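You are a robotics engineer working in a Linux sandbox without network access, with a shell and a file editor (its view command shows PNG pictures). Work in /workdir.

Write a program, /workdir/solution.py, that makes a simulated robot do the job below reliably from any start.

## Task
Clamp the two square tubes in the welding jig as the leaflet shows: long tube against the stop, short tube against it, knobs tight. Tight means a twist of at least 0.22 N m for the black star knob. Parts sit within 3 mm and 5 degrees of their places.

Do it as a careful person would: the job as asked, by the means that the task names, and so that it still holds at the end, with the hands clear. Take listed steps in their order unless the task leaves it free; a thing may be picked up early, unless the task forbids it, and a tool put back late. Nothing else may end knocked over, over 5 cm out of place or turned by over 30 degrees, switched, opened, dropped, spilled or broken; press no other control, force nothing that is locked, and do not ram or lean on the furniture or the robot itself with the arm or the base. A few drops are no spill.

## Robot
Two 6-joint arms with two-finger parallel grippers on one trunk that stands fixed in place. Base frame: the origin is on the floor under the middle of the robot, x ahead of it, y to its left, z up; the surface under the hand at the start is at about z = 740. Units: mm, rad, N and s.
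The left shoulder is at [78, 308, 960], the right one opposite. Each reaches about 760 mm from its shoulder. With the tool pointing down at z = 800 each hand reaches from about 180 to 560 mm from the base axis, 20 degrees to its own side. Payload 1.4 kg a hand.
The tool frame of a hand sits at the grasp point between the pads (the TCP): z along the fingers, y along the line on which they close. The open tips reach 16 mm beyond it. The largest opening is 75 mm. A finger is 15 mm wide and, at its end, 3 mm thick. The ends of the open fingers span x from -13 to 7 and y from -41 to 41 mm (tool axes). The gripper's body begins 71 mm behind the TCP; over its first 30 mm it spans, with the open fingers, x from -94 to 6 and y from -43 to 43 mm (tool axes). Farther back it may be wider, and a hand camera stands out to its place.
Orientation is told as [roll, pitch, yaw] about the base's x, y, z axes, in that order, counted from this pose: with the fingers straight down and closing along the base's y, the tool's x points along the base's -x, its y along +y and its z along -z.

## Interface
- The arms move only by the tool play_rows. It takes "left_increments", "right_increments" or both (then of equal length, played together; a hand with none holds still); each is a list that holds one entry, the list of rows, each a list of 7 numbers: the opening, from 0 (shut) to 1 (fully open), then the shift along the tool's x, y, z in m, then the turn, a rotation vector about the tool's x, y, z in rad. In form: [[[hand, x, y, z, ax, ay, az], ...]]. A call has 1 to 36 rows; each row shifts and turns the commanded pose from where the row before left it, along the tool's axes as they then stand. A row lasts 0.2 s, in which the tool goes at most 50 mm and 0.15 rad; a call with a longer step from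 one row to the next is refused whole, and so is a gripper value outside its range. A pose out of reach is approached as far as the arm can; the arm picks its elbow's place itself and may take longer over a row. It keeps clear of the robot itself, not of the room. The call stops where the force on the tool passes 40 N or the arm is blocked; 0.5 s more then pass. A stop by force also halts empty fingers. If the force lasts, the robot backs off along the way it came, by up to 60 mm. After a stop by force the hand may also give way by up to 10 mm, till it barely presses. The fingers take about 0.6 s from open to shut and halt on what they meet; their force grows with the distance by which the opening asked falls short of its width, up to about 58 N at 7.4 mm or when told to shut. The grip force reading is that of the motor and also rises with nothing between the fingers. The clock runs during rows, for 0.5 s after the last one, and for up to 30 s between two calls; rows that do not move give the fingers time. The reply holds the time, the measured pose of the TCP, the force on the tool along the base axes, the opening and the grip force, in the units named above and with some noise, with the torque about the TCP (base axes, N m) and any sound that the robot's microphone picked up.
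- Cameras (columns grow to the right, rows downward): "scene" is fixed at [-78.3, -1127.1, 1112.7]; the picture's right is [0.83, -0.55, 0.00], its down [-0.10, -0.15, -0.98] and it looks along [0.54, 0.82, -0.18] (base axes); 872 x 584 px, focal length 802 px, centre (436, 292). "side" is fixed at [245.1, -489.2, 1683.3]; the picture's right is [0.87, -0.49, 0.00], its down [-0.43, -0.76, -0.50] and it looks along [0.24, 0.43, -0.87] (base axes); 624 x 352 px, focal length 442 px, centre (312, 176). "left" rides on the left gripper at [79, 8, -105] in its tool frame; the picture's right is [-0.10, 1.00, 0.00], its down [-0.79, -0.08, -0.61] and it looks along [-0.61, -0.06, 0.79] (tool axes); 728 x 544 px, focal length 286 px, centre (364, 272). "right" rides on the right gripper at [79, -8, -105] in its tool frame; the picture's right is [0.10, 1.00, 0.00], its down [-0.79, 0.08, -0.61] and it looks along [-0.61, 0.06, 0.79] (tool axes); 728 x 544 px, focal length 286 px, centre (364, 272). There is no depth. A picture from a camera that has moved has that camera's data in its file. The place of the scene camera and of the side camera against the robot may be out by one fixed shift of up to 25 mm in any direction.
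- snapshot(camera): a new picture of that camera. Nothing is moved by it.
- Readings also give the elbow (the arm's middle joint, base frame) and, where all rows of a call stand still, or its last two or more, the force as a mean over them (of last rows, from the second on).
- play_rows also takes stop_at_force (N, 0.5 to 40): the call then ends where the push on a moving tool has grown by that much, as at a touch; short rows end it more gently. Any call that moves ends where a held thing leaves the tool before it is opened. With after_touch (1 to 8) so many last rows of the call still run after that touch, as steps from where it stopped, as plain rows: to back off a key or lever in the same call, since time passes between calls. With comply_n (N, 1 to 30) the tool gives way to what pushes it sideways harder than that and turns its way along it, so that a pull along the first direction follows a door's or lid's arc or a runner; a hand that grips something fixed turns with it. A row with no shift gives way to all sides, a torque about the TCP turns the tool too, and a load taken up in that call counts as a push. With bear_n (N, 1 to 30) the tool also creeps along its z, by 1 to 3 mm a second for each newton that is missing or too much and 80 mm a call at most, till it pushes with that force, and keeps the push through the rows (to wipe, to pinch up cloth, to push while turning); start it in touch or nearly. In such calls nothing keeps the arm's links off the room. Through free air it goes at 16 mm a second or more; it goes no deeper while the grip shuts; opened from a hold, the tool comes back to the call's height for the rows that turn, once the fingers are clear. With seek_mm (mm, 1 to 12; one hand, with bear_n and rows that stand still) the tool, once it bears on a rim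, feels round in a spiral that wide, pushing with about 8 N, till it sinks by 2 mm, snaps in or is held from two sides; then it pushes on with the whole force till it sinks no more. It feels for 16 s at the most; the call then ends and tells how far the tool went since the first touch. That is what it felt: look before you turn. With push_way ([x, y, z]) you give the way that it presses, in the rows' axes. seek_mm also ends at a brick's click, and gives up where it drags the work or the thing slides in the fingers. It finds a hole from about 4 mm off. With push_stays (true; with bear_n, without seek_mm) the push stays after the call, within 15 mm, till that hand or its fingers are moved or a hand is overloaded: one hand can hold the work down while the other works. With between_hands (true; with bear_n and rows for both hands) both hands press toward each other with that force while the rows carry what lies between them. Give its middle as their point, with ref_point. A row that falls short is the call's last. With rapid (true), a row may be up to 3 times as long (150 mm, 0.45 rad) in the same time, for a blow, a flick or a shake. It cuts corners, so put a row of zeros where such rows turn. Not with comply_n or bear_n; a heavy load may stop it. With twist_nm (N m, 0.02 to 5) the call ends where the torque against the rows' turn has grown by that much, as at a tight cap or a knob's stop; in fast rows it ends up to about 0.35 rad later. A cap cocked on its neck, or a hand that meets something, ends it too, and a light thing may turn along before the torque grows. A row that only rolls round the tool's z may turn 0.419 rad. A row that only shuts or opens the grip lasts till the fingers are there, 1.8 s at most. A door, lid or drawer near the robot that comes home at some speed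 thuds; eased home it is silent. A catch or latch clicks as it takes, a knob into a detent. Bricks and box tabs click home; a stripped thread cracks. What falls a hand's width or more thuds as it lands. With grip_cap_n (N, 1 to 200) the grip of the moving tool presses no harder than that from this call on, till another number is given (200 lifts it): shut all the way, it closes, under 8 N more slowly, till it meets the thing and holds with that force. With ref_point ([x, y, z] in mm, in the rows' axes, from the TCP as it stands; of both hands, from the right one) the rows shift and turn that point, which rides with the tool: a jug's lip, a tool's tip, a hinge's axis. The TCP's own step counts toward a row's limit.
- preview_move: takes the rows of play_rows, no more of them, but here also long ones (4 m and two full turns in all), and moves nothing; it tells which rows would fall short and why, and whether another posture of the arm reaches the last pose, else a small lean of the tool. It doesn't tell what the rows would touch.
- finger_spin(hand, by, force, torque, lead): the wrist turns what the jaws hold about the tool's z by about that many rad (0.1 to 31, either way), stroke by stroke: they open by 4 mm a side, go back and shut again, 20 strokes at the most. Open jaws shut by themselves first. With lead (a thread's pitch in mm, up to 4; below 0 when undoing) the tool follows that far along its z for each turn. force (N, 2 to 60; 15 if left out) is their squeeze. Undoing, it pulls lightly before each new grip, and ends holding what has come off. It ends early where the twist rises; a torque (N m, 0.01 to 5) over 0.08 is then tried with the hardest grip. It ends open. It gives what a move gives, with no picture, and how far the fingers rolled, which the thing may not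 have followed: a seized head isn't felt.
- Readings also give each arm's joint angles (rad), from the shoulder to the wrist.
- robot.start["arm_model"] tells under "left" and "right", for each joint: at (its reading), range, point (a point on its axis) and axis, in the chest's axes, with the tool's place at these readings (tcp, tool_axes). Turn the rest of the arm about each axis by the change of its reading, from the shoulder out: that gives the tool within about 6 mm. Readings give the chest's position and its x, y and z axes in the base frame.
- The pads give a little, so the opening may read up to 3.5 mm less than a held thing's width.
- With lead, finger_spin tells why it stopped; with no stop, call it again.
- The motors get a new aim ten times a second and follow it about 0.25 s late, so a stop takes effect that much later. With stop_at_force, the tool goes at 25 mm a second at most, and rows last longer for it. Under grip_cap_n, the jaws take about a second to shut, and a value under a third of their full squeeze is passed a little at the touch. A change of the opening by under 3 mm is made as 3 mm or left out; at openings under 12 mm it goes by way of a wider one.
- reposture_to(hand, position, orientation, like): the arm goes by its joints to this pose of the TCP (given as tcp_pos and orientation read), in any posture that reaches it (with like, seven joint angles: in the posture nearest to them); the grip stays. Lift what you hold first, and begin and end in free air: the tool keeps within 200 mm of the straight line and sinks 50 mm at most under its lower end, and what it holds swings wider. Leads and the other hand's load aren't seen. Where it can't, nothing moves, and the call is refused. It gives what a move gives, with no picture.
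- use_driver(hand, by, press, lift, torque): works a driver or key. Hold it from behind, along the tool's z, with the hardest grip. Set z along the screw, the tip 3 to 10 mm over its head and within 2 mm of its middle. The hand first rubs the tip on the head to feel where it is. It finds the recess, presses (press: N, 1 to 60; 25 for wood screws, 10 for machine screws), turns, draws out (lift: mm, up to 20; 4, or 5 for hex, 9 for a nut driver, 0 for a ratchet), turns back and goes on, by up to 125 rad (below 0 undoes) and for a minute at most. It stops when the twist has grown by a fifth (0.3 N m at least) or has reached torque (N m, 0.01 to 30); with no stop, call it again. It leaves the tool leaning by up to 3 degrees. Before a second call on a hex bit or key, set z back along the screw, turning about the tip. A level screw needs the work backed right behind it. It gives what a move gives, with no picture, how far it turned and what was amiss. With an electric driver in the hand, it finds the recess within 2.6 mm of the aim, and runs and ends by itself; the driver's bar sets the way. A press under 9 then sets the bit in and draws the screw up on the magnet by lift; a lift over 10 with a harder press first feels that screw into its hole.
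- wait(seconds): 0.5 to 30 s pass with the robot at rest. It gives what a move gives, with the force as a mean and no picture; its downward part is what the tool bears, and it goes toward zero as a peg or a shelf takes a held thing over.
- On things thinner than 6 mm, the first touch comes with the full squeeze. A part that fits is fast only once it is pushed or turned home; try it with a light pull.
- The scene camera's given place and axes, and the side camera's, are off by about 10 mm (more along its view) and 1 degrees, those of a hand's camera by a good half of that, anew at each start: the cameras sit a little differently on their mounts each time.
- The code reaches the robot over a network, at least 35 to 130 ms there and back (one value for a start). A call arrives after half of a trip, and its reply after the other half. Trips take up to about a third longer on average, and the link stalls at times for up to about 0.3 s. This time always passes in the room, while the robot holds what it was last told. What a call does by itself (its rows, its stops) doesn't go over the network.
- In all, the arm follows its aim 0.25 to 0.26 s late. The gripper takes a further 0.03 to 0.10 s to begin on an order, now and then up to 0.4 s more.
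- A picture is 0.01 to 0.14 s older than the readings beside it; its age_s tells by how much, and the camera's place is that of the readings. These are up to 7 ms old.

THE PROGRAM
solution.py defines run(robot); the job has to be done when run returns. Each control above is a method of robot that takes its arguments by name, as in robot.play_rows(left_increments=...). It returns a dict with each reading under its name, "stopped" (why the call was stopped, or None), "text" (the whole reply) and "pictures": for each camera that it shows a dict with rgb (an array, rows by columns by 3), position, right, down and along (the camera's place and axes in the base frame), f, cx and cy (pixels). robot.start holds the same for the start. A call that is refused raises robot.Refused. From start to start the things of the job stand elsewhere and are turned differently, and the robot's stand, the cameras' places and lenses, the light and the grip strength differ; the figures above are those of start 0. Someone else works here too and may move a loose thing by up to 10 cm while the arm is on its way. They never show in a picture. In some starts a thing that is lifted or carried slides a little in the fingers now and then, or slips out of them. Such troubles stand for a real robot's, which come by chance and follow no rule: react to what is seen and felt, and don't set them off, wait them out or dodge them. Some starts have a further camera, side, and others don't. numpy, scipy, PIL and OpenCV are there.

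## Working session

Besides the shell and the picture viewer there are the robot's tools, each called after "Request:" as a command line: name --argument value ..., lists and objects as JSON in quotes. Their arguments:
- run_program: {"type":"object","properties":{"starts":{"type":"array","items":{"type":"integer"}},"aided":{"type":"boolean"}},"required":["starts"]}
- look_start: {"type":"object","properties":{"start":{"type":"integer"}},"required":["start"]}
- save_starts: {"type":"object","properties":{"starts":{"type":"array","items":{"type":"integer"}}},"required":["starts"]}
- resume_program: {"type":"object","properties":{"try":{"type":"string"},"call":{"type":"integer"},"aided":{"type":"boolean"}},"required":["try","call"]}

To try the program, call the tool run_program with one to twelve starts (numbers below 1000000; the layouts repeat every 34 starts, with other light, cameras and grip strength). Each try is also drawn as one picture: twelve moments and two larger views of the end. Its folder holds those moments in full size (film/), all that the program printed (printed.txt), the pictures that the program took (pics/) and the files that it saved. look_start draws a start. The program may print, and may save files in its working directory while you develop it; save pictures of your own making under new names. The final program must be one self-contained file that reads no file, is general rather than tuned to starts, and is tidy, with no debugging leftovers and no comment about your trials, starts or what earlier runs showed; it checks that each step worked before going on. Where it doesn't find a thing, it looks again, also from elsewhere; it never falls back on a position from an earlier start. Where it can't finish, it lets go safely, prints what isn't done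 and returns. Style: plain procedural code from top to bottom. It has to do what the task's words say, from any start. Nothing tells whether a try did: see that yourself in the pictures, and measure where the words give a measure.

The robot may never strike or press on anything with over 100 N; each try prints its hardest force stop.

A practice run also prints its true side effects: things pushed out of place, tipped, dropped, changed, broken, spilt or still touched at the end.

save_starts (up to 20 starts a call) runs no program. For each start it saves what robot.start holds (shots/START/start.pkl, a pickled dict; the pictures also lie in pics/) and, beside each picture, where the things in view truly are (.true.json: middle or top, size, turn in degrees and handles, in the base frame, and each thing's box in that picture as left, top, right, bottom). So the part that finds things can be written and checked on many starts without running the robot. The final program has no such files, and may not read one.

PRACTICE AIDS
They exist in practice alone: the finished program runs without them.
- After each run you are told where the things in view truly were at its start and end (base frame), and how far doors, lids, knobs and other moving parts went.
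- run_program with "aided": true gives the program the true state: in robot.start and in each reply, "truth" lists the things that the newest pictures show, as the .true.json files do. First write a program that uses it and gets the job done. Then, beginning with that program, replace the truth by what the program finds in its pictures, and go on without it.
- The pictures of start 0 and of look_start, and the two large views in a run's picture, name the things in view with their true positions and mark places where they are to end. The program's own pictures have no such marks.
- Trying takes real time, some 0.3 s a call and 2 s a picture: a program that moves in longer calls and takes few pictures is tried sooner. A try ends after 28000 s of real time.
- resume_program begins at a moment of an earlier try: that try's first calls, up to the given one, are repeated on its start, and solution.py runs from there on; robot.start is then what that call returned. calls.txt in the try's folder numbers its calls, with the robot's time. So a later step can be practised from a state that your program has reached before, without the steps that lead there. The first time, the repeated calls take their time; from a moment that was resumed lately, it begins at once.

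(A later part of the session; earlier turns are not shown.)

```bash
cd /workdir && cat src/f_find.py src/g_plan.py
```

```text
# ---------------------------------------------------------------- finding the things

# For each kind: weights of log red, green and blue that set it off from the wood, the size
# of its patch from above, and the levels at which that patch is looked for.
LOOKS = {"board": (None, (280, 240), (-8,)), "rack": (None, (240, 160), (-8,)),
         "bridge": ((2, -4, 2), (144, 22), (4, 28)), "long tube": ((-3, 0, 3), (200, 25), (-10, 4)),
         "short tube": ((-3, 0, 3), (120, 25), (-10, 4)), "cradle": ((-0.8, 0, 0.8), (22, 22), (-14, 2)),
         "stop": ((1.4, 0, -1.4), (18, 18), (-14, 8)), "knob": ((-1.1, -0.7, 0.6), (26, 26), (-14, -4, 12))}
STOCK = {"board": 1, "rack": 1, "bridge": 1, "cradle": 4, "stop": 1, "long tube": 1, "short tube": 1, "knob": 2}
SLABS, TUBES, PINNED = ("board", "rack"), ("long tube", "short tube"), ("cradle", "stop")
SUPPORTS, ROUND = ("plate",) + SLABS, ("stop", "knob")
GOOD_FIT = 0.64
WORK_LOW, WORK_HIGH = np.array([-290.0, -580.0]), np.array([330.0, 580.0])

# The ways a thing can lie on a level, as turns from upright in degrees.
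RESTS = {"board": [(X, 0)], "rack": [(X, 0)], "long tube": [(X, 0)], "short tube": [(X, 0)],
         "bridge": [(X, 0), (Y, 90), (Y, 180)],
         "cradle": [(X, 0), (X, 52), (X, 90), (Y, 90), (X, 180)],
         "stop": [(X, 0), (X, 90), (X, 180)],
         "knob": [(X, 0), (X, 68), (X, 90), (X, 180)]}


def top_view(views, z, low, high, step):
    """The median colour over the views at each place of a level, and where enough views tell it."""
    places = np.stack(np.meshgrid(np.arange(low[0], high[0], step), np.arange(low[1], high[1], step), [z],
                                  indexing="ij"), -1)[:, :, 0].astype(np.float32)
    layers, counts = [], 0
    for view in views:
        flat, valid = flatten(view, z, low, high, step)
        distance = np.linalg.norm(places - view.camera[:3, 3].astype(np.float32), axis=-1)
        valid &= distance < min(500, 2.1 * (view.camera[2, 3] - z))
        layers.append(np.where(valid[..., None], flat, 255).astype(np.uint8))
        counts = counts + valid
    ordered = np.sort(layers, axis=0)
    middle = [np.take_along_axis(ordered, np.maximum(k, 0)[None, ..., None], 0)[0] for k in ((counts - 1) // 2, counts // 2)]
    return np.mean(middle, axis=0).astype(np.uint8), counts >= 2


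def patch_kernel(patch, angle, step, border):
    """A filter for the mean within a rectangle, less the mean in a border around it if it has one."""
    reach = int((np.hypot(*patch) / 2 + 2 * border) / step)
    offsets = np.stack(np.meshgrid(*[np.arange(-reach, reach + 1) * step] * 2, indexing="ij"), -1)
    outside = (np.abs(offsets @ turn(Z, angle)[:2, :2]) - np.array(patch) / 2).max(-1)
    inner, outer = outside < 0, (outside > border) & (outside < 2 * border)
    return (inner / inner.sum() - 0.7 * outer / max(outer.sum(), 1)).astype(np.float32)


def rims(colours):
    """A picture whose sum over a patch counts the patch's rim where it is lighter than the outside."""
    slopes = np.array(np.gradient(cv2.GaussianBlur(np.log(colours[..., 1] + np.float32(12)), (0, 0), 1.2)))
    slopes /= np.hypot(*slopes) + 0.06
    return -np.gradient(slopes[0], axis=0) - np.gradient(slopes[1], axis=1)


def likely_places(cell, kind, top_views, low, step):
    """Places and headings where a patch of the kind's colour lies, the clearest first."""
    weights, patch, levels = LOOKS[kind]
    taken = np.zeros(top_views(levels[0])[1].shape, np.uint8)
    for thing in cell.things:
        if thing.kind not in SUPPORTS and kind not in SLABS:
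            cells = ((carry(thing.pose, SHAPES[thing.kind].corners)[:, :2] - low) / step).round().astype(np.int32)
            cv2.fillConvexPoly(taken, cv2.convexHull(cells[:, ::-1]), 1)
    open_ground = cv2.dilate(taken, np.ones((7, 7))) == 0
    responses, angles = [], np.arange(0, PI, 2 * DEG) if max(patch) > 50 else [0.0]
    for z in levels:
        colours, valid = top_views(z)
        if kind in SLABS:
            tint, border = 20 * rims(colours), 0
        else:
            contrast = np.log((colours + np.float32(12)) / (cv2.medianBlur(colours, 41) + np.float32(12)))
            tint, border = np.log1p(np.maximum(contrast @ np.float32(weights), 0)), 10
        responses.append([cv2.filter2D(tint * (valid & open_ground), -1, patch_kernel(patch, angle, step, border))
                          for angle in angles])
    responses = np.max(responses, axis=0)
    response = responses.max(0)
    rows, columns = np.nonzero((response == cv2.dilate(response, np.ones((9, 9)))) & (response > 0.12))
    order = np.argsort(-response[rows, columns])
    return [(low + step * np.array([i, j]), angles[responses[:, i, j].argmax()]) for i, j in zip(rows[order], columns[order])]


def distance_from(thing, place):
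    """How far a place lies outside the thing's footprint; below zero within it."""
    outline = cv2.convexHull(carry(thing.pose, SHAPES[thing.kind].corners)[:, :2].astype(np.float32))
    return -cv2.pointPolygonTest(outline, (float(place[0]), float(place[1])), True)


def top_of(support):
    return carry(support.pose, SLAB * Z * (support.kind in SLABS))[2]


def resting_axes(kind, angle):
    """The ways in which a thing can lie on a level, and whether its own z then stands plumb."""
    for axis, degrees in RESTS[kind]:
        if max(LOOKS[kind][1]) > 50:
            headings = angle + np.array([-3, 0, 3]) * DEG - PI / 2 * (kind == "bridge")
            headings = np.r_[headings, headings + PI] if degrees == 90 else headings
        elif degrees % 180 == 0:
            headings = {"cradle": np.arange(0, 180, 12), "stop": [0], "knob": [0, 15, 30, 45]}[kind] * np.array(DEG)
        else:
            headings = np.arange(0, 360, 15) * DEG
        for axes in spins(2, headings) @ turn(axis, degrees * DEG):
            yield axes, degrees % 180 == 0


def set_on(kind, axes, place, level):
    """The pose of a thing with its middle over a place and its lowest corner on a level."""
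    model = SHAPES[kind]
    return frame([*(place[:2] - (axes @ model.middle)[:2]), level - (model.corners @ axes[2]).min()], axes)


def resting_poses(cell, kind, place, angle):
    """The poses in which a thing could lie, stick in a hole or lean on an edge at about this place."""
    radius = SHAPES[kind].radius
    supports = [(thing, distance_from(thing, place)) for thing in cell.things
                if thing.kind in SUPPORTS and kind not in SLABS]
    tops = [top_of(thing) for thing, distance in supports if distance < 8]
    levels = tops + [BENCH] * all(distance > -8 for _, distance in supports)
    hinges = []
    for support, distance in supports:
        if abs(distance) < radius and kind not in PINNED:
            outward = max((sign * support.pose[:3, axis] for axis in (0, 1) for sign in (-1, 1)),
                          key=lambda way: place @ way[:2] - (carry(support.pose, SHAPES[support.kind].corners) @ way).max())
            hinges.append(np.cross(Z, outward))
    poses = []
    for axes, level in resting_axes(kind, angle):
        poses += [set_on(kind, axes, place, z) for z in levels]
        if level and kind in PINNED and axes[2, 2] > 0:
            poses += [frame([*place, z], axes) for z in tops]
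        for hinge, lean in itertools.product(hinges * level, np.array([6, 10, 14, 19, 25]) * DEG):
            poses.append(set_on(kind, turn(hinge, lean) @ axes, place, BENCH))
            if kind in TUBES:
                poses.append(set_on(kind, turn(np.sign(hinge @ axes[:, 1]) * axes[:, 1], lean) @ axes, place, BENCH))
    return poses


def edge_field(view, middle, radius):
    """Around a place in a picture, the clarity of edges as vectors at twice their angle."""
    pixel, depth = project(view, middle)
    scale = view.focal / depth
    half = int(min(1.6 * radius * scale, 700)) + 12
    corner = np.round(pixel) - half
    crop = cv2.warpAffine(view.image, np.c_[np.eye(2), -corner], (2 * half, 2 * half), borderMode=cv2.BORDER_REPLICATE)
    roots = cv2.GaussianBlur(np.sqrt(crop + np.float32(50)), (0, 0), 0.7)
    across, down = (cv2.Sobel(roots, -1, *order, scale=0.25) for order in ((1, 0), (0, 1)))
    energy = (across ** 2 + down ** 2).mean(2)
    field = np.dstack([(across ** 2 - down ** 2).mean(2), 2 * (across * down).mean(2)]) / (energy[..., None] + 0.4)
    return cv2.GaussianBlur(field, (0, 0), 1.1 * scale), corner


def search(views, model, poses, reach, others):
    """The poses, each shifted on the level to where the edges suit it best, the best first."""
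    steps = np.arange(-reach, reach + 1, 2.0)
    shifts = np.stack(np.meshgrid(steps, steps, [0]), -1).reshape(-1, 3)
    fields = [edge_field(view, carry(poses[0], model.middle), model.radius + 2 * reach) for view in views]
    ranked = []
    for pose in poses:
        total, count = np.zeros(len(shifts)), 0
        for view, (field, corner) in zip(views, fields):
            edges = visible_edges(view, model, pose, others)
            edges = edges[::len(edges) // 70 + 1]
            if len(edges):
                points = carry(pose, edges[:, :3])
                along = unit(project(view, points + 0.1 * edges[:, 3:6] @ pose[:3, :3].T)[0] - project(view, points)[0])
                wanted = np.c_[along[:, 1] ** 2 - along[:, 0] ** 2, -2 * along[:, 0] * along[:, 1]]
                total += (sample(field, project(view, points + shifts[:, None])[0] - corner) * wanted).sum((1, 2))
                count += len(edges)
        ranked.append((total.max() / (count + 30), shifted(pose, shifts[total.argmax()])))
    return [pose for _, pose in sorted(ranked, key=lambda entry: -entry[0])]


def best_views(views, place, others, count):
    """The views that show a place largest, and from different sides."""
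    probes = place + np.array([[0, 0, 0], [12, 0, 0], [-12, 0, 0], [0, 12, 0], [0, -12, 0]])
    left = [view for view in views if in_sight(view, probes, others).sum() >= 4]
    chosen = []
    while left and len(chosen) < count:
        sights = np.array([view.camera[:3, 3] - place for view in left])
        novelty = np.min([np.linalg.norm(unit(sights) - other, axis=1) for other in
                          [-Z] + [unit(view.camera[:3, 3] - place) for view in chosen]], axis=0)
        chosen.append(left.pop(np.argmax(np.minimum(novelty + 0.1, 0.7) * sights[:, 2] ** 0.5 / np.sum(sights ** 2, axis=1))))
    return chosen


def tint_of(views, kind, pose, others):
    """How much more of the kind's colour the views show on a pose than around it."""
    model, weights = SHAPES[kind], np.array(LOOKS[kind][0])
    inner = carry(pose, model.core)
    ring = circle(max(LOOKS[kind][1]) / 2 + 22, inner[:, 2].min(), carry(pose, model.middle))
    differences = [0.0]
    for view in views:
        on, off = (points[in_sight(view, points, others)] for points in (inner, ring))
        if len(on) and len(off):
            on, off = (np.log(sample(view.image, project(view, points)[0][None])[0] + 12) @ weights for points in (on, off))
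            differences.append(np.mean(on) - np.median(off))
    return float(np.median(differences[1:] or differences))


def rest_leeway(kind):
    return leeway((6, 6, 0.7), (0.3, 0.3, 4)) if kind in SLABS else leeway((4, 4, 2), (5, 5, 10))


def grounded(cell, kind, pose):
    """The pose raised or lowered by the little that it takes to rest on the bench, on a slab or in a hole."""
    heights = height_map(cell, 0, [thing for thing in cell.things if thing.kind not in SUPPORTS or kind in SLABS])
    gaps = [clearance(heights, pose[None], points)[0] for points in (SHAPES[kind].edges[:, :3], np.zeros((1, 3)))]
    gap = gaps[1] if kind in PINNED and slope(pose) < 0.2 and gaps[0] < -10 else gaps[0]
    return shifted(pose, -gap * Z) if abs(gap) < 5 and kind not in SLABS else pose


def identify(cell, views, kind, place, angle):
    """The thing of this kind that lies at about a place, or None where the views don't bear it out."""
    model, large = SHAPES[kind], max(LOOKS[kind][1]) > 50
    for _ in range(2):
        chosen = best_views(views, np.r_[place, 25], [], 8 if large else 5)
        if len(chosen) < 2:
            return None
        guesses = search(chosen, model, resting_poses(cell, kind, place, angle), 16, cell.things)[:8]
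        fit = best_of(fit_pose(chosen, model, guess, rest_leeway(kind), cell.things, (3, 2, 2, 1.5, 1, 1)) for guess in guesses)
        if large:
            guess = search(chosen, model, [fit.pose], 24, cell.things)[0]
            fit = best_of([fit, fit_pose(chosen, model, guess, rest_leeway(kind), cell.things, (3, 2, 2, 1.5, 1, 1))])
        tint = 1.0 if kind in SLABS else tint_of(chosen, kind, fit.pose, cell.things)
        log("   cand", kind, place, "score", fit.score, fit.count, "tint", tint, carry(fit.pose, model.middle), slope(fit.pose) / DEG)  #DBG
        if fit.score > GOOD_FIT and tint > 0.25:
            return Record(kind=kind, pose=grounded(cell, kind, fit.pose), halo=-1.0 if kind in SLABS else 1.5, placed=False)
        if fit.score < 0.4 or tint < 0.25:
            break
        place = carry(fit.pose, model.middle)[:2]
    return None


def detect(cell, views, low=WORK_LOW, high=WORK_HIGH):
    """Add the things that are still missing, as far as these views show them."""
    step = 2.5
    top_views = functools.lru_cache(lambda z: top_view(views, z, low, high, step))

    def is_free(kind, place):
        return all(distance_from(thing, place) > 2 for thing in cell.things if thing.kind not in SUPPORTS or kind in SLABS)

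    for kind in STOCK:
        misses = 0
        for place, angle in likely_places(cell, kind, top_views, low, step) if missing(cell, kind) else []:
            if missing(cell, kind) and misses < 8 and is_free(kind, place):
                thing = identify(cell, views, kind, place, angle)
                if thing and is_free(kind, carry(thing.pose, SHAPES[kind].middle)):
                    cell.things.append(thing)
                else:
                    misses += 1


def missing(cell, kind):
    return STOCK[kind] - sum(thing.kind == kind for thing in cell.things)
# ---------------------------------------------------------------- choosing grips

# Where a kind can be pinched: the point between the pads, the axis they close along, the width
# there, and the drawback of that grip.
PINCHES = {"cradle": [((0, 0, 15), Y, 38, 0), ((0, 16, 15), X, 22, 0.8)],
           "stop": [((0, 0, 23), X, 23, 0), ((0, 0, 13), X, 23, 0.1), ((0, 0, 30), X, 23, 0.6)],
           "knob": [((0, 0, 21), Y, 31.5, 0), ((0, 0, 21), X, 35.4, 0.4)],
           "long tube": [((x, 0, 0), Y, 25, (x / 50) ** 2) for x in (0, 20, 40, 60, 85)],
           "short tube": [((x, 0, 0), Y, 25, (x / 50) ** 2) for x in (0, 3, 20, 45)],
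           "bridge": [((0, y, 37), X, 22, y / 50) for y in (0, 24)] + [((0, 68.25, 8), Y, 7.5, 8)]}
# How far the fingertips may reach past that point, with the drawback.
DEPTHS = {"cradle": [(10, 0), (6, 0.3), (3, 0.8)], "stop": [(10, 0), (6, 0.3), (3, 0.8)],
          "knob": [(9, 0), (5, 0.3), (2, 0.8)], "bridge": [(9, 0), (2, 0.2)],
          "long tube": [(5, 0), (0, 0.3), (-4, 0.8)], "short tube": [(5, 0), (0, 0.3), (-4, 0.8)]}
STATION_RESTS = {"cradle": [(Y, 90)], "stop": [(X, 90)], "knob": [(X, 0), (X, 90)]}
FINGERTIP, PADS = 16.0, 9 * Z
FINGER_ROOM = 6.0
REGRIP_COST = 3.0


@functools.lru_cache
def grips_of(kind):
    """All grips of a kind: the tool's pose in the thing's frame, the width and the drawback."""
    grips = []
    for (point, axis, width, drawback), side, (depth, shallow) in itertools.product(PINCHES[kind], (1, -1), DEPTHS[kind]):
        upright = np.c_[np.cross(side * axis, -Z), side * axis, -Z]
        for axes in upright @ spins(1, np.arange(0, 360, 6 if kind in TUBES else 4) * DEG):
            tool = frame(point + axes @ [1, 0, depth - FINGERTIP], axes)
            hand = carry(tool, hand_points(width + 2 * FINGER_ROOM))
            if not any(((hand @ body.planes[:, :3].T + body.planes[:, 3]).max(1) < 3).any() for body in SHAPES[kind].solids):
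                grips.append((tool, width, drawback + shallow))
    return Record(**dict(zip(("tools", "widths", "drawbacks"), map(np.array, zip(*grips)))))


def likenesses(kind, lean=0):
    """Turns that leave a thing looking the same, or a tube nearly so, with their drawbacks."""
    if kind not in TUBES:
        return [(spun(Z, angle * DEG), 0) for angle in range(0, 360, {"stop": 15, "knob": 60}.get(kind, 180))]
    leans = [degrees for degrees in (0, 3, -3, 6, -6, 9, -9) if abs(degrees) <= lean]
    return [(spun(X, (quarter + degrees) * DEG) @ spun(Z, half), abs(degrees) / 5)
            for quarter in (0, 90, 180, 270) for degrees in leans for half in (0, PI)]


def sunk(heights, kind, poses):
    """How far a thing has to rise from each pose to be free."""
    return np.maximum(-clearance(heights, poses, SHAPES[kind].edges[::2, :3]), 0)


def posture_costs(arm, heights, tools, rises, width):
    """How awkward each pose of the tool is; infinite where it can't be taken, or not risen from."""
    joints, good = solve(arm, tools)
    risen, free = solve(arm, shifted(tools[good], np.outer(rises[good], Z)))
    good[good] = free
    tools, joints = tools[good], np.stack([joints[good], risen[free]])
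    gaps = clearance(heights, tools, np.vstack([hand_points(width + 2 * FINGER_ROOM), hand_points(width)]))
    spare = np.minimum(joints - JOINT_LOW, JOINT_HIGH - joints).min(0)
    costs = np.full(len(good), np.inf)
    costs[good] = (2 * (1 + tools[:, 2, 2]) + 4 * tools[:, 2, 1] ** 2 + 2 * np.exp(-spare / 0.15).sum(1)
                   + np.where(gaps > 0.8, 3 / np.maximum(gaps, 0.8) ** 1.5, np.inf))
    return costs


def grip_costs(arm, heights, kind, poses, grips, alikes):
    """For each pose of a thing and each grip: the cost, and the pose of the tool."""
    rises = sunk(heights, kind, poses) + 5
    costs = np.full((len(poses), len(grips.tools)), np.inf)
    tools = np.zeros(costs.shape + (4, 4), np.float32)
    for likeness, drawback in alikes:
        alike = poses @ likeness
        ups = np.einsum("pi,gij->pgj", alike[:, 2, :3], grips.tools[:, :3, :3])
        handy = (ups[..., 2] < -0.3) & (np.abs(ups[..., 1]) < 0.66)
        for width in np.unique(grips.widths):
            rows, columns = np.nonzero(handy & (grips.widths == width))
            if len(rows):
                tried = alike[rows] @ grips.tools[columns]
                new = posture_costs(arm, heights, tried, rises[rows], width) + drawback + grips.drawbacks[columns] / 2
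                better = new < costs[rows, columns]
                rows, columns = rows[better], columns[better]
                costs[rows, columns], tools[rows, columns] = new[better], tried[better]
    return costs, tools


def goal_costs(arm, heights, kind, goal, grips):
    """For each grip the cost and the tool's pose at the goal, where a knob may point any way."""
    costs, tools = grip_costs(arm, heights, kind, goal[None], grips, likenesses("stop" if kind == "knob" else kind, 9))
    return costs[0], tools[0].astype(float)


def pick_costs(arm, heights, thing, grips):
    """For each grip the cost and the tool's pose. Far off, the tool may lean and right the thing as it shuts."""
    costs, tools = grip_costs(arm, heights, thing.kind, thing.pose[None], grips, likenesses(thing.kind))
    for degrees in np.outer([8, 16, 22, 28, 34, 40], [1, -1]).ravel() if costs.min() > 3 else ():
        lean = nudged(np.eye(4), np.r_[0, 0, 0, degrees * DEG * X], PADS)
        leaned = Record(tools=grips.tools @ lean, widths=grips.widths + abs(degrees) // 4, drawbacks=2 * grips.drawbacks)
        new, tried = grip_costs(arm, heights, thing.kind, thing.pose[None], leaned, likenesses(thing.kind))
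        better = new + abs(degrees) / 4 < costs
        costs[better], tools[better] = new[better] + abs(degrees) / 4, tried[better]
    return costs[0], tools[0].astype(float)


def way_stations(cell, thing, count=200):
    """Poses in which a thing can be set down for another grip, with their drawbacks."""
    kind, draw = thing.kind, cell.random.uniform
    heights = height_map(cell, 12, [thing])
    floor = cv2.erode(heights, np.ones((21, 21)))
    rests = [turn(axis, degrees * DEG) for axis, degrees in STATION_RESTS.get(kind, [(X, 0)])]
    if all(size(rest[2] - thing.lay[2]) > 0.3 for rest in rests) and kind not in TUBES:
        rests.append(thing.lay)
    stations = []
    if kind in PINNED:
        holes = [hole for hole in HOLES if heights[tuple(map_cells(hole))] < 1]
        stations = [(spun(Z, angle, hole), 0) for hole in holes for angle in np.arange(0, PI, PI / 6 if kind == "cradle" else PI)]
    for attempt in range(30 * count):
        rest, place = rests[attempt % len(rests)], np.array([draw(-170, 170), draw(-420, 420)])
        pose = set_on(kind, turn(Z, draw(-PI, PI)) @ rest, place, heights[tuple(map_cells(place))])
        under = tuple(map_cells(carry(pose, SHAPES[kind].edges[::4, :3])).T)
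        if heights[under].max() - floor[under].min() < 1.5 and heights[under].max() < -4:
            stations.append((pose, float(kind in PINNED or slope(pose) > 0.3) + size(place) / 600))
            if len(stations) >= count:
                break
    return tuple(map(np.array, zip(*stations)))


def plan_transfer(cell, thing, goal, variety):
    """The first stage of the cheapest way to the goal: the arm, its grip and where it puts the thing."""
    kind, grips, heights = thing.kind, grips_of(thing.kind), height_map(cell, 4, [thing])
    thing.lay = thing.pose[:3, :3]
    picks, tools = map(np.array, zip(*[pick_costs(arm, heights, thing, grips) for arm in cell.arms]))
    picks += [[0.3 * (arm is not cell.working)] for arm in cell.arms] + variety * cell.random.random(picks.shape)
    direct, arrivals = map(np.array, zip(*[goal_costs(arm, heights, kind, goal, grips) for arm in cell.arms]))
    onward = direct
    if np.isfinite(picks.min() + direct.min()) and (picks + direct).min() > picks.min() + direct.min() + REGRIP_COST:
        stations, drawbacks = way_stations(cell, thing)
        halts, stays = map(np.array, zip(*[grip_costs(arm, heights, kind, stations, grips, likenesses(kind)) for arm in cell.arms]))
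        for _ in range(4):
            remaining = (halts + onward[:, None]).min((0, 2)) + drawbacks + REGRIP_COST
            onward = np.minimum(direct, (halts + remaining[:, None]).min(1))
    totals = picks + onward
    hand, grip = np.unravel_index(totals.argmin(), totals.shape)
    plan = Record(thing=thing, arm=cell.arms[hand], cost=totals[hand, grip], direct=direct[hand, grip] <= onward[hand, grip],
                  tool=tools[hand, grip], grip=inverse(grips.tools[grip]), width=grips.widths[grip])
    arrival = arrivals[hand, grip] if plan.direct else stays[hand, (halts[hand, :, grip] + remaining).argmin(), grip]
    plan.target = arrival @ plan.grip
    return plan


def plan_strokes(cell, knob, goal):
    """The arm, the grip and the range of angles for long and easy strokes that screw a knob down."""
    grips, heights = grips_of("knob"), height_map(cell, 4, [knob])
    turned = goal @ frames(np.zeros(3), spins(2, -np.arange(36) * 10 * DEG))
    plans = []
    for arm in cell.arms:
        costs = grip_costs(arm, heights, "knob", turned, grips, [(np.eye(4), 0)])[0]
        sums = np.cumsum([np.roll(costs, -steps, 0) for steps in range(19)], axis=0)
        for steps in (18, 12, 6, 4):
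            totals = sums[steps] / (steps + 1) + 12 / steps + 0.3 * (arm is not cell.working)
            start, grip = np.unravel_index(totals.argmin(), totals.shape)
            plans.append(Record(cost=totals[start, grip], arm=arm, tool=grips.tools[grip],
                                start=10.0 * start, end=10.0 * (start + steps)))
    return min(plans, key=lambda plan: plan.cost)
```

```bash
cd /workdir && cat src/h_act.py src/i_job.py dbg.py build.py show.py
```

```text
# ---------------------------------------------------------------- keeping track of the things

SURVEY = [(-150, 200), (-150, 400), (10, 410), (170, 400), (170, 220), (10, 240)]


def others_than(cell, thing):
    return [other for other in cell.things if other is not thing and all(other is not arm.held for arm in cell.arms)]


def middle_of(thing):
    return carry(thing.pose, SHAPES[thing.kind].middle)


def refit(cell, thing, views, prior):
    """Bring a thing's pose up to date. Tells whether the views show it about where it was."""
    model, others = SHAPES[thing.kind], others_than(cell, thing)
    fit = best_of(fit_pose(views, model, guess, prior, others, slack=0.5 * (len(views) > 1))
                  for guess in [thing.pose, *search(views, model, [thing.pose], 12, others)])
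    log("  refit", thing.kind, fit.score, fit.count, difference(fit.pose, thing.pose, model.middle) * [1, 1, 1, 57, 57, 57])  #DBG
    there = fit.score > 0.55 and fit.count > 20
    if there:
        thing.pose = grounded(cell, thing.kind, fit.pose)
    return there


def look_over(cell, arm, places, count, near=260):
    take_turn(cell, arm)
    return [view for x, y in places for view in look_at(cell, arm, np.array([x, y, BENCH]), near, near + 60, count)]


def look_for(cell, kind):
    """Search for a missing thing: around where it was last, farther around, and then all over the bench."""
    place, anywhere = cell.last_seen.get(kind, np.zeros(3)), np.array(SURVEY + [(0, 70), (-160, 40), (150, 70)])
    arms = sorted(cell.arms, key=lambda arm: size(carry(arm.base, shoulder(arm.hand))[:2] - place[:2]))
    rounds = [([(arm, anywhere * [1, SIDE[arm.hand]], 3, 230) for arm in arms], 1000)]
    if kind in cell.last_seen:
        rounds[:0] = [([(arms[0], [place[:2]], 4, 200)], 150), ([(arms[0], circle(100, 0, place, 5)[:, :2], 2, 220)], 260)]
    views = []
    for tours, reach in rounds:
        if missing(cell, kind):
            cell.ground = STUD_TOP
            views += [view for tour in tours for view in look_over(cell, *tour)]
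            cell.ground = BENCH
            review(cell, views, place, reach)


def review(cell, views, place, reach):
    """Check the loose things within reach of a place against new views, and add those that turn up."""
    gone = []
    for thing in cell.things:
        chosen = best_views(views, middle_of(thing), [], 5)
        if not thing.placed and size((middle_of(thing) - place)[:2]) < reach and len(chosen) > 2:
            gone += [] if refit(cell, thing, chosen, rest_leeway(thing.kind)) else [thing]
    cell.things = [thing for thing in cell.things if thing not in gone]
    cell.last_seen.update({thing.kind: middle_of(thing) for thing in gone})
    detect(cell, views, np.maximum(place[:2] - reach, WORK_LOW), np.minimum(place[:2] + reach, WORK_HIGH))
    cell.things += [thing for thing in gone if thing.kind in SLABS and missing(cell, thing.kind)]


def lose(cell, thing, why):
    """Strike a thing off the list, so that it is looked for again."""
    cell.things.remove(thing)
    cell.last_seen[thing.kind] = middle_of(thing)
    raise Trouble("the %s %s" % (thing.kind, why))


def plate_in(cell, view):
    """Where this view shows the plate; this takes up what the calibration leaves."""
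    plate = cell.things[0]
    fit = fit_pose([view], SHAPES["plate"], plate.pose, leeway(1, 0.2), others_than(cell, plate), slack=0)
    log("  plate", fit.score, fit.count, difference(fit.pose, plate.pose, np.zeros(3)) * [1, 1, 1, 57, 57, 57])  #DBG
    return fit.pose if fit.score > 0.5 else plate.pose


# ---------------------------------------------------------------- holding

def miss(arm, tool):
    return difference(tool_of(arm), tool, np.zeros(3))


def settle(arm, tool, within):
    for _ in range(4):
        glide(arm, tool)
        if size(miss(arm, tool)[:3]) < within:
            break


def backed_off(tool, distance):
    """The tool's pose farther up, in the plane of the fingers."""
    return shifted(tool, distance * unit(Z - tool[2, 1] * tool[:3, 1]))


def check_held(cell, arm):
    """Make sure that the held thing is still between the fingers."""
    thing = arm.held
    thing.pose = tool_of(arm) @ arm.grip
    if arm.width < 0.5 * arm.held_width:
        arm.held = None
        lose(cell, thing, "slipped out of the fingers")


def measure_grip(cell, arm, view, level=None):
    """Measure how the held thing sits between the fingers. With a level, it rests at that height."""
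    check_held(cell, arm)
    model, tool, guess = SHAPES[arm.held.kind], view.tool, view.tool @ arm.grip
    pads, view.held = carry(tool, PADS), []
    lever = pads - carry(guess, model.middle)
    if level is None:
        prior = leeway((1.5, 0.4, 1.5), (1, 6, 1.5), tool[:3, :3], lever)
    else:
        guess = shifted(guess, (level - guess[2, 3]) * Z)
        prior = leeway((3, 0.5, 3), (1, 6, 1.5), tool[:3, :3], lever) + leeway((99, 99, 0.4), 99)
    fit = fit_pose([view], model, guess, prior, spreads=(4, 3, 2, 1.5, 1, 1), slack=0)
    if fit.score < 0.7:
        slips = [nudged(guess, np.r_[-slide * Z, swing * DEG * tool[:3, 1]], pads)
                 for slide in ((0, 4, 8, 12) if level is None else (0,)) for swing in (0, 10, -10, 22, -22, 36, -36)]
        slipped = best_of(fit_pose([view], model, slip, prior, spreads=(4, 3, 2, 1.5, 1, 1), slack=0) for slip in slips)
        fit = slipped if slipped.score > fit.score + 0.07 else fit
    log("  in hand", level, fit.score, fit.count, difference(inverse(tool) @ fit.pose, arm.grip, carry(inverse(arm.grip), 8 * Z)) * [1, 1, 1, 57, 57, 57], "width", arm.width)  #DBG
    if fit.score < 0.3 and fit.count > 30 and level is None:
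        raise Trouble("the %s sits oddly in the fingers" % arm.held.kind)
    if fit.score > 0.45:
        arm.grip = inverse(tool) @ fit.pose
    view.held = [Record(kind=arm.held.kind, pose=tool @ arm.grip, halo=1.5)]


def pick_up(cell, plan):
    arm, thing = plan.arm, plan.thing
    take_turn(cell, arm)
    offset, arm.opening = inverse(thing.pose) @ plan.tool, FULL_OPENING
    travel_above(cell, arm, backed_off(plan.tool, 40), 10)
    if not refit(cell, thing, [look(cell, arm)], leeway((3, 3, 0.7), (2, 2, 4))):
        lose(cell, thing, "is no longer where it was")
    tool = thing.pose @ offset
    askew = min((inverse(offset) @ likeness for likeness, _ in likenesses(thing.kind)), key=lambda grip: size(grip - plan.grip))
    slant = size(difference(askew, plan.grip, np.zeros(3))[3:])
    opening = arm.opening = plan.width + 15 * slant + 2 * FINGER_ROOM
    glide(arm, backed_off(tool, 30))
    settle(arm, tool, 2)
    log("  at grip", miss(arm, tool) * [1, 1, 1, 57, 57, 57], arm.force, "slant", slant / DEG)  #DBG
    if size(miss(arm, tool)[:3]) < 5:
        set_fingers(arm, 0)
    log("  closed", miss(arm, tool) * [1, 1, 1, 57, 57, 57], arm.width, arm.force, arm.reply[arm.hand + "_finger_force"])  #DBG
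    if not plan.width - 5 < arm.width < plan.width + 4 + 15 * slant:
        set_fingers(arm, opening)
        glide(arm, backed_off(tool, 45))
        lose(cell, thing, "was not gripped as meant")
    astray = difference(inverse(tool_of(arm)) @ tool, np.eye(4), np.zeros(3))
    arm.held, arm.held_width = thing, plan.width
    arm.grip = nudged(plan.grip, astray * [1, 0, 1, 0, 1, 0], np.zeros(3))
    rise = sunk(height_map(cell, 4, [thing]), thing.kind, thing.pose[None])[0]
    glide(arm, shifted(tool_of(arm), (rise + 20) * Z), 0.2)
    check_held(cell, arm)
    if slant > 0.05 and arm.width > plan.width + 1 and thing.kind != "knob":
        arm.grip, arm.held_width = askew, round(arm.width)
        raise Trouble("the %s is held askew" % thing.kind)


def let_go(arm):
    """Ease off, open the fingers and draw them back."""
    tool = tool_of(arm)
    glide(arm, tool, free=False)
    set_fingers(arm, arm.held_width + 2 * FINGER_ROOM)
    arm.held.pose, arm.held = tool @ arm.grip, None
    glide(arm, backed_off(tool, 45), 0.3)


def advance(arm, tool, way, start, end):
    """Move the tool by stages along a way through a pose till it is held up. Tells how far it got."""
    for stage in np.linspace(start, end, int(np.ceil((end - start) / 5)) + 1):
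        glide(arm, shifted(tool, stage * way), 0.07, free=False)
        got = miss(arm, tool)[:3] @ way
        log("    stage", stage, miss(arm, tool) * [1, 1, 1, 57, 57, 57], arm.force)  #DBG
        if stage - got > 3.5:
            break
    return got


def has_room(cell, arm, tool):
    """Whether the hand can take this pose, give or take a little."""
    joints, reachable = eased(arm, tool[None])
    lean = size(difference(true_tool(arm, joints[0]), tool, np.zeros(3))[3:])
    gap = clearance(height_map(cell, 2, [arm.held]), tool[None], hand_points(arm.held_width))[0]
    return reachable[0] and lean < 4 * DEG and gap > -3


def seat(cell, arm, target, depth):
    """Lower the held thing into its place by light taps, with a new look and aim after each."""
    drift, level = np.zeros(3), None
    for tap in range(20):
        view = look(cell, arm)
        measure_grip(cell, arm, view)
        if not has_room(cell, arm, target @ inverse(arm.grip)):
            raise Trouble("the %s has shifted in the fingers" % arm.held.kind)
        plate = plate_in(cell, view)
        if level is not None:
            measure_grip(cell, arm, view, carry(plate, target[:3, 3])[2] + level)
            log("  touch off", difference(view.tool @ arm.grip, plate @ target, np.zeros(3)) * [1, 1, 1, 57, 57, 57])  #DBG
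        spiral = turn(Z, 2.4 * tap) @ X * 0.6 * max(tap - 3, 0) ** 0.5
        tool = shifted(plate @ target @ inverse(arm.grip), spiral - drift)
        glide(arm, shifted(tool, (depth + 5) * Z), 0.2, free=level is None)
        left = -advance(arm, tool, -Z, min(5 - depth, 4), 5)
        check_held(cell, arm)
        if left < depth - 5:
            log("  seated after", tap + 1, left)  #DBG
            return
        drift += 0.4 * (miss(arm, tool)[:3] - drift) * [1, 1, 0]
        level = depth if abs(left - depth) < 4 else None
        if level is None:
            glide(arm, shifted(tool_of(arm), 10 * Z), 0.2)
    raise Trouble("the %s doesn't go into its place" % arm.held.kind)


def carry_to(cell, arm, tool, height):
    try:
        travel_above(cell, arm, tool, height)
    finally:
        check_held(cell, arm)


def set_down(cell, arm, tool):
    """Put the held thing down on the level or into a hole, to be taken with another grip."""
    target = tool @ arm.grip
    in_hole = arm.held.kind in PINNED and np.linalg.norm(HOLES - target[:3, 3], axis=1).min() < 1
    carry_to(cell, arm, tool, 25 + PIN * in_hole)
    if in_hole:
        seat(cell, arm, target, PIN)
    else:
        with contextlib.suppress(Trouble):
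            measure_grip(cell, arm, look(cell, arm))
        advance(arm, target @ inverse(arm.grip), -Z, -3, 12)
    let_go(arm)


def free_hand(cell, arm):
    """Set down what the hand holds at a handy free place, or else right below it, and open the fingers."""
    if arm.held:
        grip = Record(tools=inverse(arm.grip)[None], widths=np.array([arm.held_width]), drawbacks=np.zeros(1))
        stations, drawbacks = way_stations(cell, arm.held, 400)
        costs, tools = grip_costs(arm, height_map(cell, 4, [arm.held]), arm.held.kind, stations, grip, likenesses(arm.held.kind))
        costs = costs[:, 0] + np.where(drawbacks > 0, drawbacks, 5)
        if np.isfinite(costs.min()):
            with contextlib.suppress(Trouble):
                glide(arm, shifted(tool_of(arm), 30 * Z))
                set_down(cell, arm, tools[costs.argmin(), 0].astype(float))
    if arm.held:
        advance(arm, tool_of(arm), -Z, 5, tool_of(arm)[2, 3] - BENCH)
        let_go(arm)
    if arm.opening == 0:
        set_fingers(arm, arm.width + 2 * FINGER_ROOM)


# ---------------------------------------------------------------- screwing

THREAD_LENGTH, THREAD_PITCH = 7.3, 1.25
KNOB_WIDTH = 35.4
TIGHT = 0.48


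def turn_knob(arm, poses, start, end):
    """One stroke; where the knob resists, on by small steps. Tells whether it has become tight."""
    angle = start
    while angle < end - 1:
        if follow(arm, eased(arm, poses(np.r_[np.arange(angle + 10, end, 10), end]))[0], 0.65, free=False, twist_nm=0.3):
            return False
        angle = max(angle + 1, angle - miss(arm, poses([angle])[0])[5] / DEG)
        twists = [0.0]
        while angle < end + 6 and (len(twists) < 5 or max(twists[-2:]) > 0.12):
            angle += 3
            follow(arm, eased(arm, poses([angle]))[0], free=False)
            twists.append(arm.reply[arm.hand + "_ft_torque"][2])
            log("    twist", angle, twists[-1], miss(arm, poses([angle])[0]) * [1, 1, 1, 57, 57, 57], arm.reply["stopped"], [line for line in arm.reply["text"].split("\n") if "sound" in line or "crack" in line])  #DBG
            if np.mean(twists[-2:]) > TIGHT:
                return True
    return False


def screw_down(cell, knob, goal):
    """Turn a knob that sits on its stud, stroke by stroke, till it is tight."""
    plan = plan_strokes(cell, knob, goal)
    log("strokes", plan.arm.hand, plan.cost, plan.start, plan.end, "tilt", np.arcsin(plan.tool[2, :2]) / DEG, plan.tool[:3, 3])  #DBG
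    if not np.isfinite(plan.cost):
        raise Trouble("no hand can turn the knob")
    arm, height = plan.arm, np.clip(knob.pose[2, 3] - goal[2, 3], 0, THREAD_LENGTH)

    def poses(angles, rise=0):
        return shifted(goal, (max(height, 0) + rise) * Z) @ frames(np.zeros(3), spins(2, -np.array(angles) * DEG)) @ plan.tool

    take_turn(cell, arm)
    arm.opening = KNOB_WIDTH + 2 * FINGER_ROOM
    travel_above(cell, arm, poses([plan.start])[0], 35)
    goal = plate_in(cell, look(cell, arm)) @ goal
    settle(arm, poses([plan.start])[0], 2)
    tight = False
    while not tight and height > -THREAD_LENGTH:
        set_fingers(arm, 0)
        if not 26 < arm.width < KNOB_WIDTH + 2:
            break
        tight = turn_knob(arm, functools.partial(poses, rise=-2 * (height > 4)), plan.start, plan.end)
        log("  stroke", height, arm.width, miss(arm, poses([plan.end])[0]) * [1, 1, 1, 57, 57, 57], arm.force, arm.reply[arm.hand + "_ft_torque"])  #DBG
        height -= THREAD_PITCH * (plan.end - plan.start) / 360
        if not tight:
            set_fingers(arm, KNOB_WIDTH + 2 * FINGER_ROOM)
            follow(arm, eased(arm, poses(np.arange(plan.end, plan.start - 1, -10)))[0])
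    arm.held, arm.held_width, arm.grip = knob, KNOB_WIDTH, inverse(plan.tool)
    let_go(arm)
    return tight


# ---------------------------------------------------------------- the job

TUBE_LEVEL = 20.5
TUBE_GAP = 7.0
STEPS = [("cradle", spun(Z, PI / 2, (50, 50, 0))), ("cradle", spun(Z, PI / 2, (50, -50, 0))),
         ("cradle", frame((0, 0, 0))), ("cradle", frame((-50, 0, 0))), ("stop", frame((50, 100, 0))),
         ("long tube", spun(Z, PI / 2, (50, -11.5, TUBE_LEVEL))), ("short tube", frame((-22.5, 0, TUBE_LEVEL))),
         ("bridge", frame((-25, 0, 0)))] + [("knob", frame((*stud, 41))) for stud in STUDS]
# How far above its place a thing first meets the jig.
ENTRY = {"cradle": PIN, "stop": PIN, "long tube": 16, "short tube": 16, "bridge": STUD_TOP - 33, "knob": STUD_TOP - 41}


def get_ready(cell):
    """Calibrate both arms and find the parts."""
    for arm in cell.arms:
        park(cell, arm)
    for arm in cell.arms[::-1]:
        take_turn(cell, arm)
        arm.base = cell.arms[-1].base
        lock_on_plate(cell, arm)
        gauge_arm(cell, arm)
        look_over(cell, arm, np.array(SURVEY) * [1, SIDE[arm.hand]], 2)
    for view in cell.views:
        view.tool = true_tool(view.arm, view.joints, view.sense)
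        view.camera = view.tool @ camera_mount(view.arm.hand, view.arm.flaws)
    cell.ground = BENCH
    detect(cell, cell.views)
    for kind in [kind for kind in STOCK if missing(cell, kind)][:1]:
        look_for(cell, kind)


def fit_in(cell, arm, tool, goal):
    """Put the held thing into its place in the jig. A tube is then slid along till it touches."""
    thing, target = arm.held, tool @ arm.grip
    carry_to(cell, arm, tool, max(ENTRY[thing.kind] + 12, 38 * (thing.kind in TUBES)))
    seat(cell, arm, target, ENTRY[thing.kind])
    if thing.kind in TUBES:
        advance(arm, tool_of(arm), goal[:3, 0], TUBE_GAP + 4, TUBE_GAP + 25)
    let_go(arm)


def in_place(cell, thing, goal):
    """Whether the pictures show the thing at the goal. Where the first leaves doubt, more are taken."""
    model, arm = SHAPES[thing.kind], cell.working
    alike = min((goal @ likeness for likeness, _ in likenesses(thing.kind)), key=lambda pose: size(pose - thing.pose))
    prior = leeway((5, 0.7, 1) if thing.kind in TUBES else (0.5, 0.5, 4), (3, 3, 6), goal[:3, :3])
    guesses = [thing.pose] + [shifted(alike, rise * Z) for rise in (0, 6, 12)]
    counted = [1, 1, thing.kind not in ROUND]
    if thing.kind == "knob":
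        guesses += [guess @ spun(Z, angle * DEG) for guess in guesses[1:3] for angle in (15, 30, 45)]
    views = [look(cell, arm)]
    for more in (0, 2, 2):
        views += look_at(cell, arm, carry(goal, model.middle), 150, 200, more) if more else []
        for view in views[-more:]:
            view.camera = inverse(plate_in(cell, view)) @ view.camera
        fit = best_of(fit_pose(views, model, guess, prior, others_than(cell, thing), slack=0.3) for guess in guesses)
        error = difference(fit.pose, alike, np.zeros(3))
        log("  in place", fit.score, fit.count, error * [1, 1, 1, 57, 57, 57])  #DBG
        if fit.score > 0.55 and size(error[:3]) < 2.2 and size(error[3:] * counted) < 4 * DEG:
            return True
    if fit.score < 0.55:
        lose(cell, thing, "is not in its place")
    thing.pose = fit.pose
    return False


def bring(cell, kind, goal, variety):
    """Take a thing of this kind one stage toward its place. Returns it once it has arrived."""
    entry = shifted(goal, -TUBE_GAP * goal[:3, 0] * (kind in TUBES))
    loose = [thing for thing in cell.things if thing.kind == kind and not thing.placed]
    in_the_way = [thing for thing in loose if distance_from(cell.things[0], middle_of(thing)) < 0]
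    plan = min((plan_transfer(cell, thing, entry, variety) for thing in in_the_way or loose), key=lambda plan: plan.cost)
    log(kind, plan.arm.hand, plan.cost, "direct" if plan.direct else "VIA", plan.width, "tilt", np.arcsin(plan.tool[2, :2]) / DEG, plan.thing.pose[:3, 3], slope(plan.thing.pose) / DEG)  #DBG
    if not np.isfinite(plan.cost):
        raise Trouble("no grip takes the %s to its place" % kind)
    pick_up(cell, plan)
    tool = plan.target @ inverse(plan.arm.grip)
    if plan.direct:
        fit_in(cell, plan.arm, tool, goal)
        return plan.thing
    set_down(cell, plan.arm, tool)
    return None


def on_stud(cell, goal):
    """The knob that already sits on the stud of this goal, if any."""
    return next((thing for thing in cell.things if thing.kind == "knob" and slope(thing.pose) < 0.2
                 and size((thing.pose - goal)[:2, 3]) < 4 and (thing.pose - goal)[2, 3] < ENTRY["knob"] - 3), None)


def install(cell, kind, goal):
    """Bring a thing into its place and check it there, trying again where something goes wrong."""
    setbacks = 0
    for _ in range(10):
        if missing(cell, kind):
            look_for(cell, kind)
        if all(thing.placed for thing in cell.things if thing.kind == kind):
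            raise Trouble("the %s is not to be found" % kind)
        try:
            thing = on_stud(cell, goal) if kind == "knob" else None
            thing = thing or bring(cell, kind, goal, 0.3 * setbacks)
            if thing:
                fast = kind != "knob" or screw_down(cell, thing, goal)
                if not (in_place(cell, thing, goal) and fast):
                    raise Trouble("the %s does not sit right" % kind)
                thing.pose, thing.placed = goal, True
                return
        except Trouble as trouble:
            print("Trying again:", trouble)
            log("SETBACK", trouble)  #DBG
            setbacks += 1
            free_hand(cell, cell.working)
        checkpoint(cell, "stage")  #DBG
    raise Trouble("the %s does not get into its place" % kind)


def run(robot):
    robot = Counted(robot)  #DBG
    cell, done = set_up(robot), 0
    try:
        get_ready(cell)
        checkpoint(cell, "ready")  #DBG
        for kind, goal in STEPS:
            install(cell, kind, goal)
            checkpoint(cell, kind)  #DBG
            done += 1
    except (Trouble, robot.Refused) as trouble:
        print("Stopped: %s. Not done: %s." % (trouble, ", ".join(kind for kind, _ in STEPS[done:])))
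    dump(cell)  #DBG
    for arm in cell.arms:
        with contextlib.suppress(Trouble, robot.Refused):
            free_hand(cell, arm)
            park(cell, arm)
import pickle,time
np.set_printoptions(suppress=True,precision=2,linewidth=220)
import sys as _sys
LOGFILE=_sys.stdout if 'OFFLINE' in globals() else open('log.txt','w')
def log(*a):
    print(*[round(float(x),2) if isinstance(x,(float,np.floating)) else x for x in a],file=LOGFILE,flush=True)
def pack_view(v):
    d={k:x for k,x in v.__dict__.items() if k not in('image','clear','hand','arm','held') and not k.startswith('_')}
    d['jpg']=cv2.imencode('.webp',v.image,[cv2.IMWRITE_WEBP_QUALITY,101])[1];d['mask']=cv2.imencode('.png',v.clear.astype(np.uint8))[1]
    d['h']=v.arm.hand;d['held']=[(t.kind,t.pose) for t in v.held];d['solids']=[(b.corners,b.planes) for b in v.hand]
    return d
def plain(t):return {k:x for k,x in t.__dict__.items() if isinstance(x,(str,float,int,bool,np.ndarray,np.generic,type(None)))}
def dump(cell,name='cell.pkl',first=0):
    pickle.dump(dict(views=[pack_view(v) for v in cell.views[first:]],arms=[dict(plain(a),sightings=[s.__dict__ for s in a.sightings]) for a in cell.arms],
        things=[plain(t) for t in cell.things],working=cell.working and cell.working.hand,ground=cell.ground),open(name,'wb'))
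class Counted:
    def __init__(s,robot,n=0):s.robot=robot;s.n=n;s.start=robot.start;s.Refused=robot.Refused
    def __getattr__(s,name):
        f=getattr(s.robot,name)
        def g(**k):
            s.n+=1;return f(**k)
        return g
def checkpoint(cell,tag=''):
    for a in cell.arms:
        if a.held:a.heldi=cell.things.index(a.held)
    n=cell.arms[0].robot.n;log('== checkpoint',n,tag,'t',cell.arms[0].reply['time_s'],cell.arms[1].reply['time_s'],'views',len(cell.views),'cpu',time.process_time());dump(cell,'state%d.pkl'%n,len(cell.views))
def restore(robot,path):
    d=pickle.load(open(path,'rb'));robot=Counted(robot,int(path.split('state')[1][:-4]))
    cell=Record(arms=[],things=[Record(**t) for t in d['things']],views=[],ground=d['ground'],working=None,last_seen={},random=np.random.default_rng(0))
    for a in d['arms']:
        arm=Record(**a);arm.robot=robot;arm.sightings=[Record(**s) for s in arm.sightings];arm.reply=dict(time_s=0);cell.arms.append(arm)
        if arm.hand==d['working']:cell.working=arm
        if 'held' not in a:arm.held=cell.things[arm.heldi]
    return cell
import sys,glob
extra=sys.argv[1] if len(sys.argv)>1 else None
final=extra=='final'
text=''.join(open(f).read() for f in sorted(glob.glob('/workdir/src/*.py')))
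if final:
    text=''.join(l for l in text.splitlines(True) if not l.rstrip().endswith('#DBG'))
else:
    text+='\n'+open('/workdir/dbg.py').read()
    if extra:text+='\n'+open(extra).read()
open('/workdir/solution.py','w').write(text.rstrip()+'\n')
compile(text,'solution.py','exec');print(len(text.splitlines()),'lines')
import sys,glob,re
# compact digest of run logs
for a in sys.argv[1:]:
  for d in sorted(glob.glob('/workdir/runs/%s*'%a)):
    L=open(d+'/log.txt').read().split('\n');print('#',d.split('/')[-1]);i=next((k for k,l in enumerate(L) if 'checkpoint' in l and 'ready' in l),-1);out=''
    for l in L[i+1:]:
        if re.match(r'(cradle|stop|long tube|short tube|bridge|knob|strokes) ',l):out+='\n'+re.sub(r'\s+',' ',l)
        elif 'seated after' in l:out+=' |taps '+l.split()[2]
        elif l.startswith('  in place'):out+=' |ok? '+l.split()[2]
        elif l.startswith('  refit') and float(l.split('[')[0].split()[-2])<.66:out+=' |'+' '.join(l.split('[')[0].split())
        elif l.startswith('  in hand') and float(l.split()[3])<.55:out+=' |hand '+l.split()[3]
        elif 'SETBACK' in l:out+='\n  '+l
        elif 'stopped' in l and 'torque grew' not in l:out+='\n  '+l[:170]
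        elif 'checkpoint' in l:out+=' @'+l.split()[2]
    print(out.lstrip('\n'))
```

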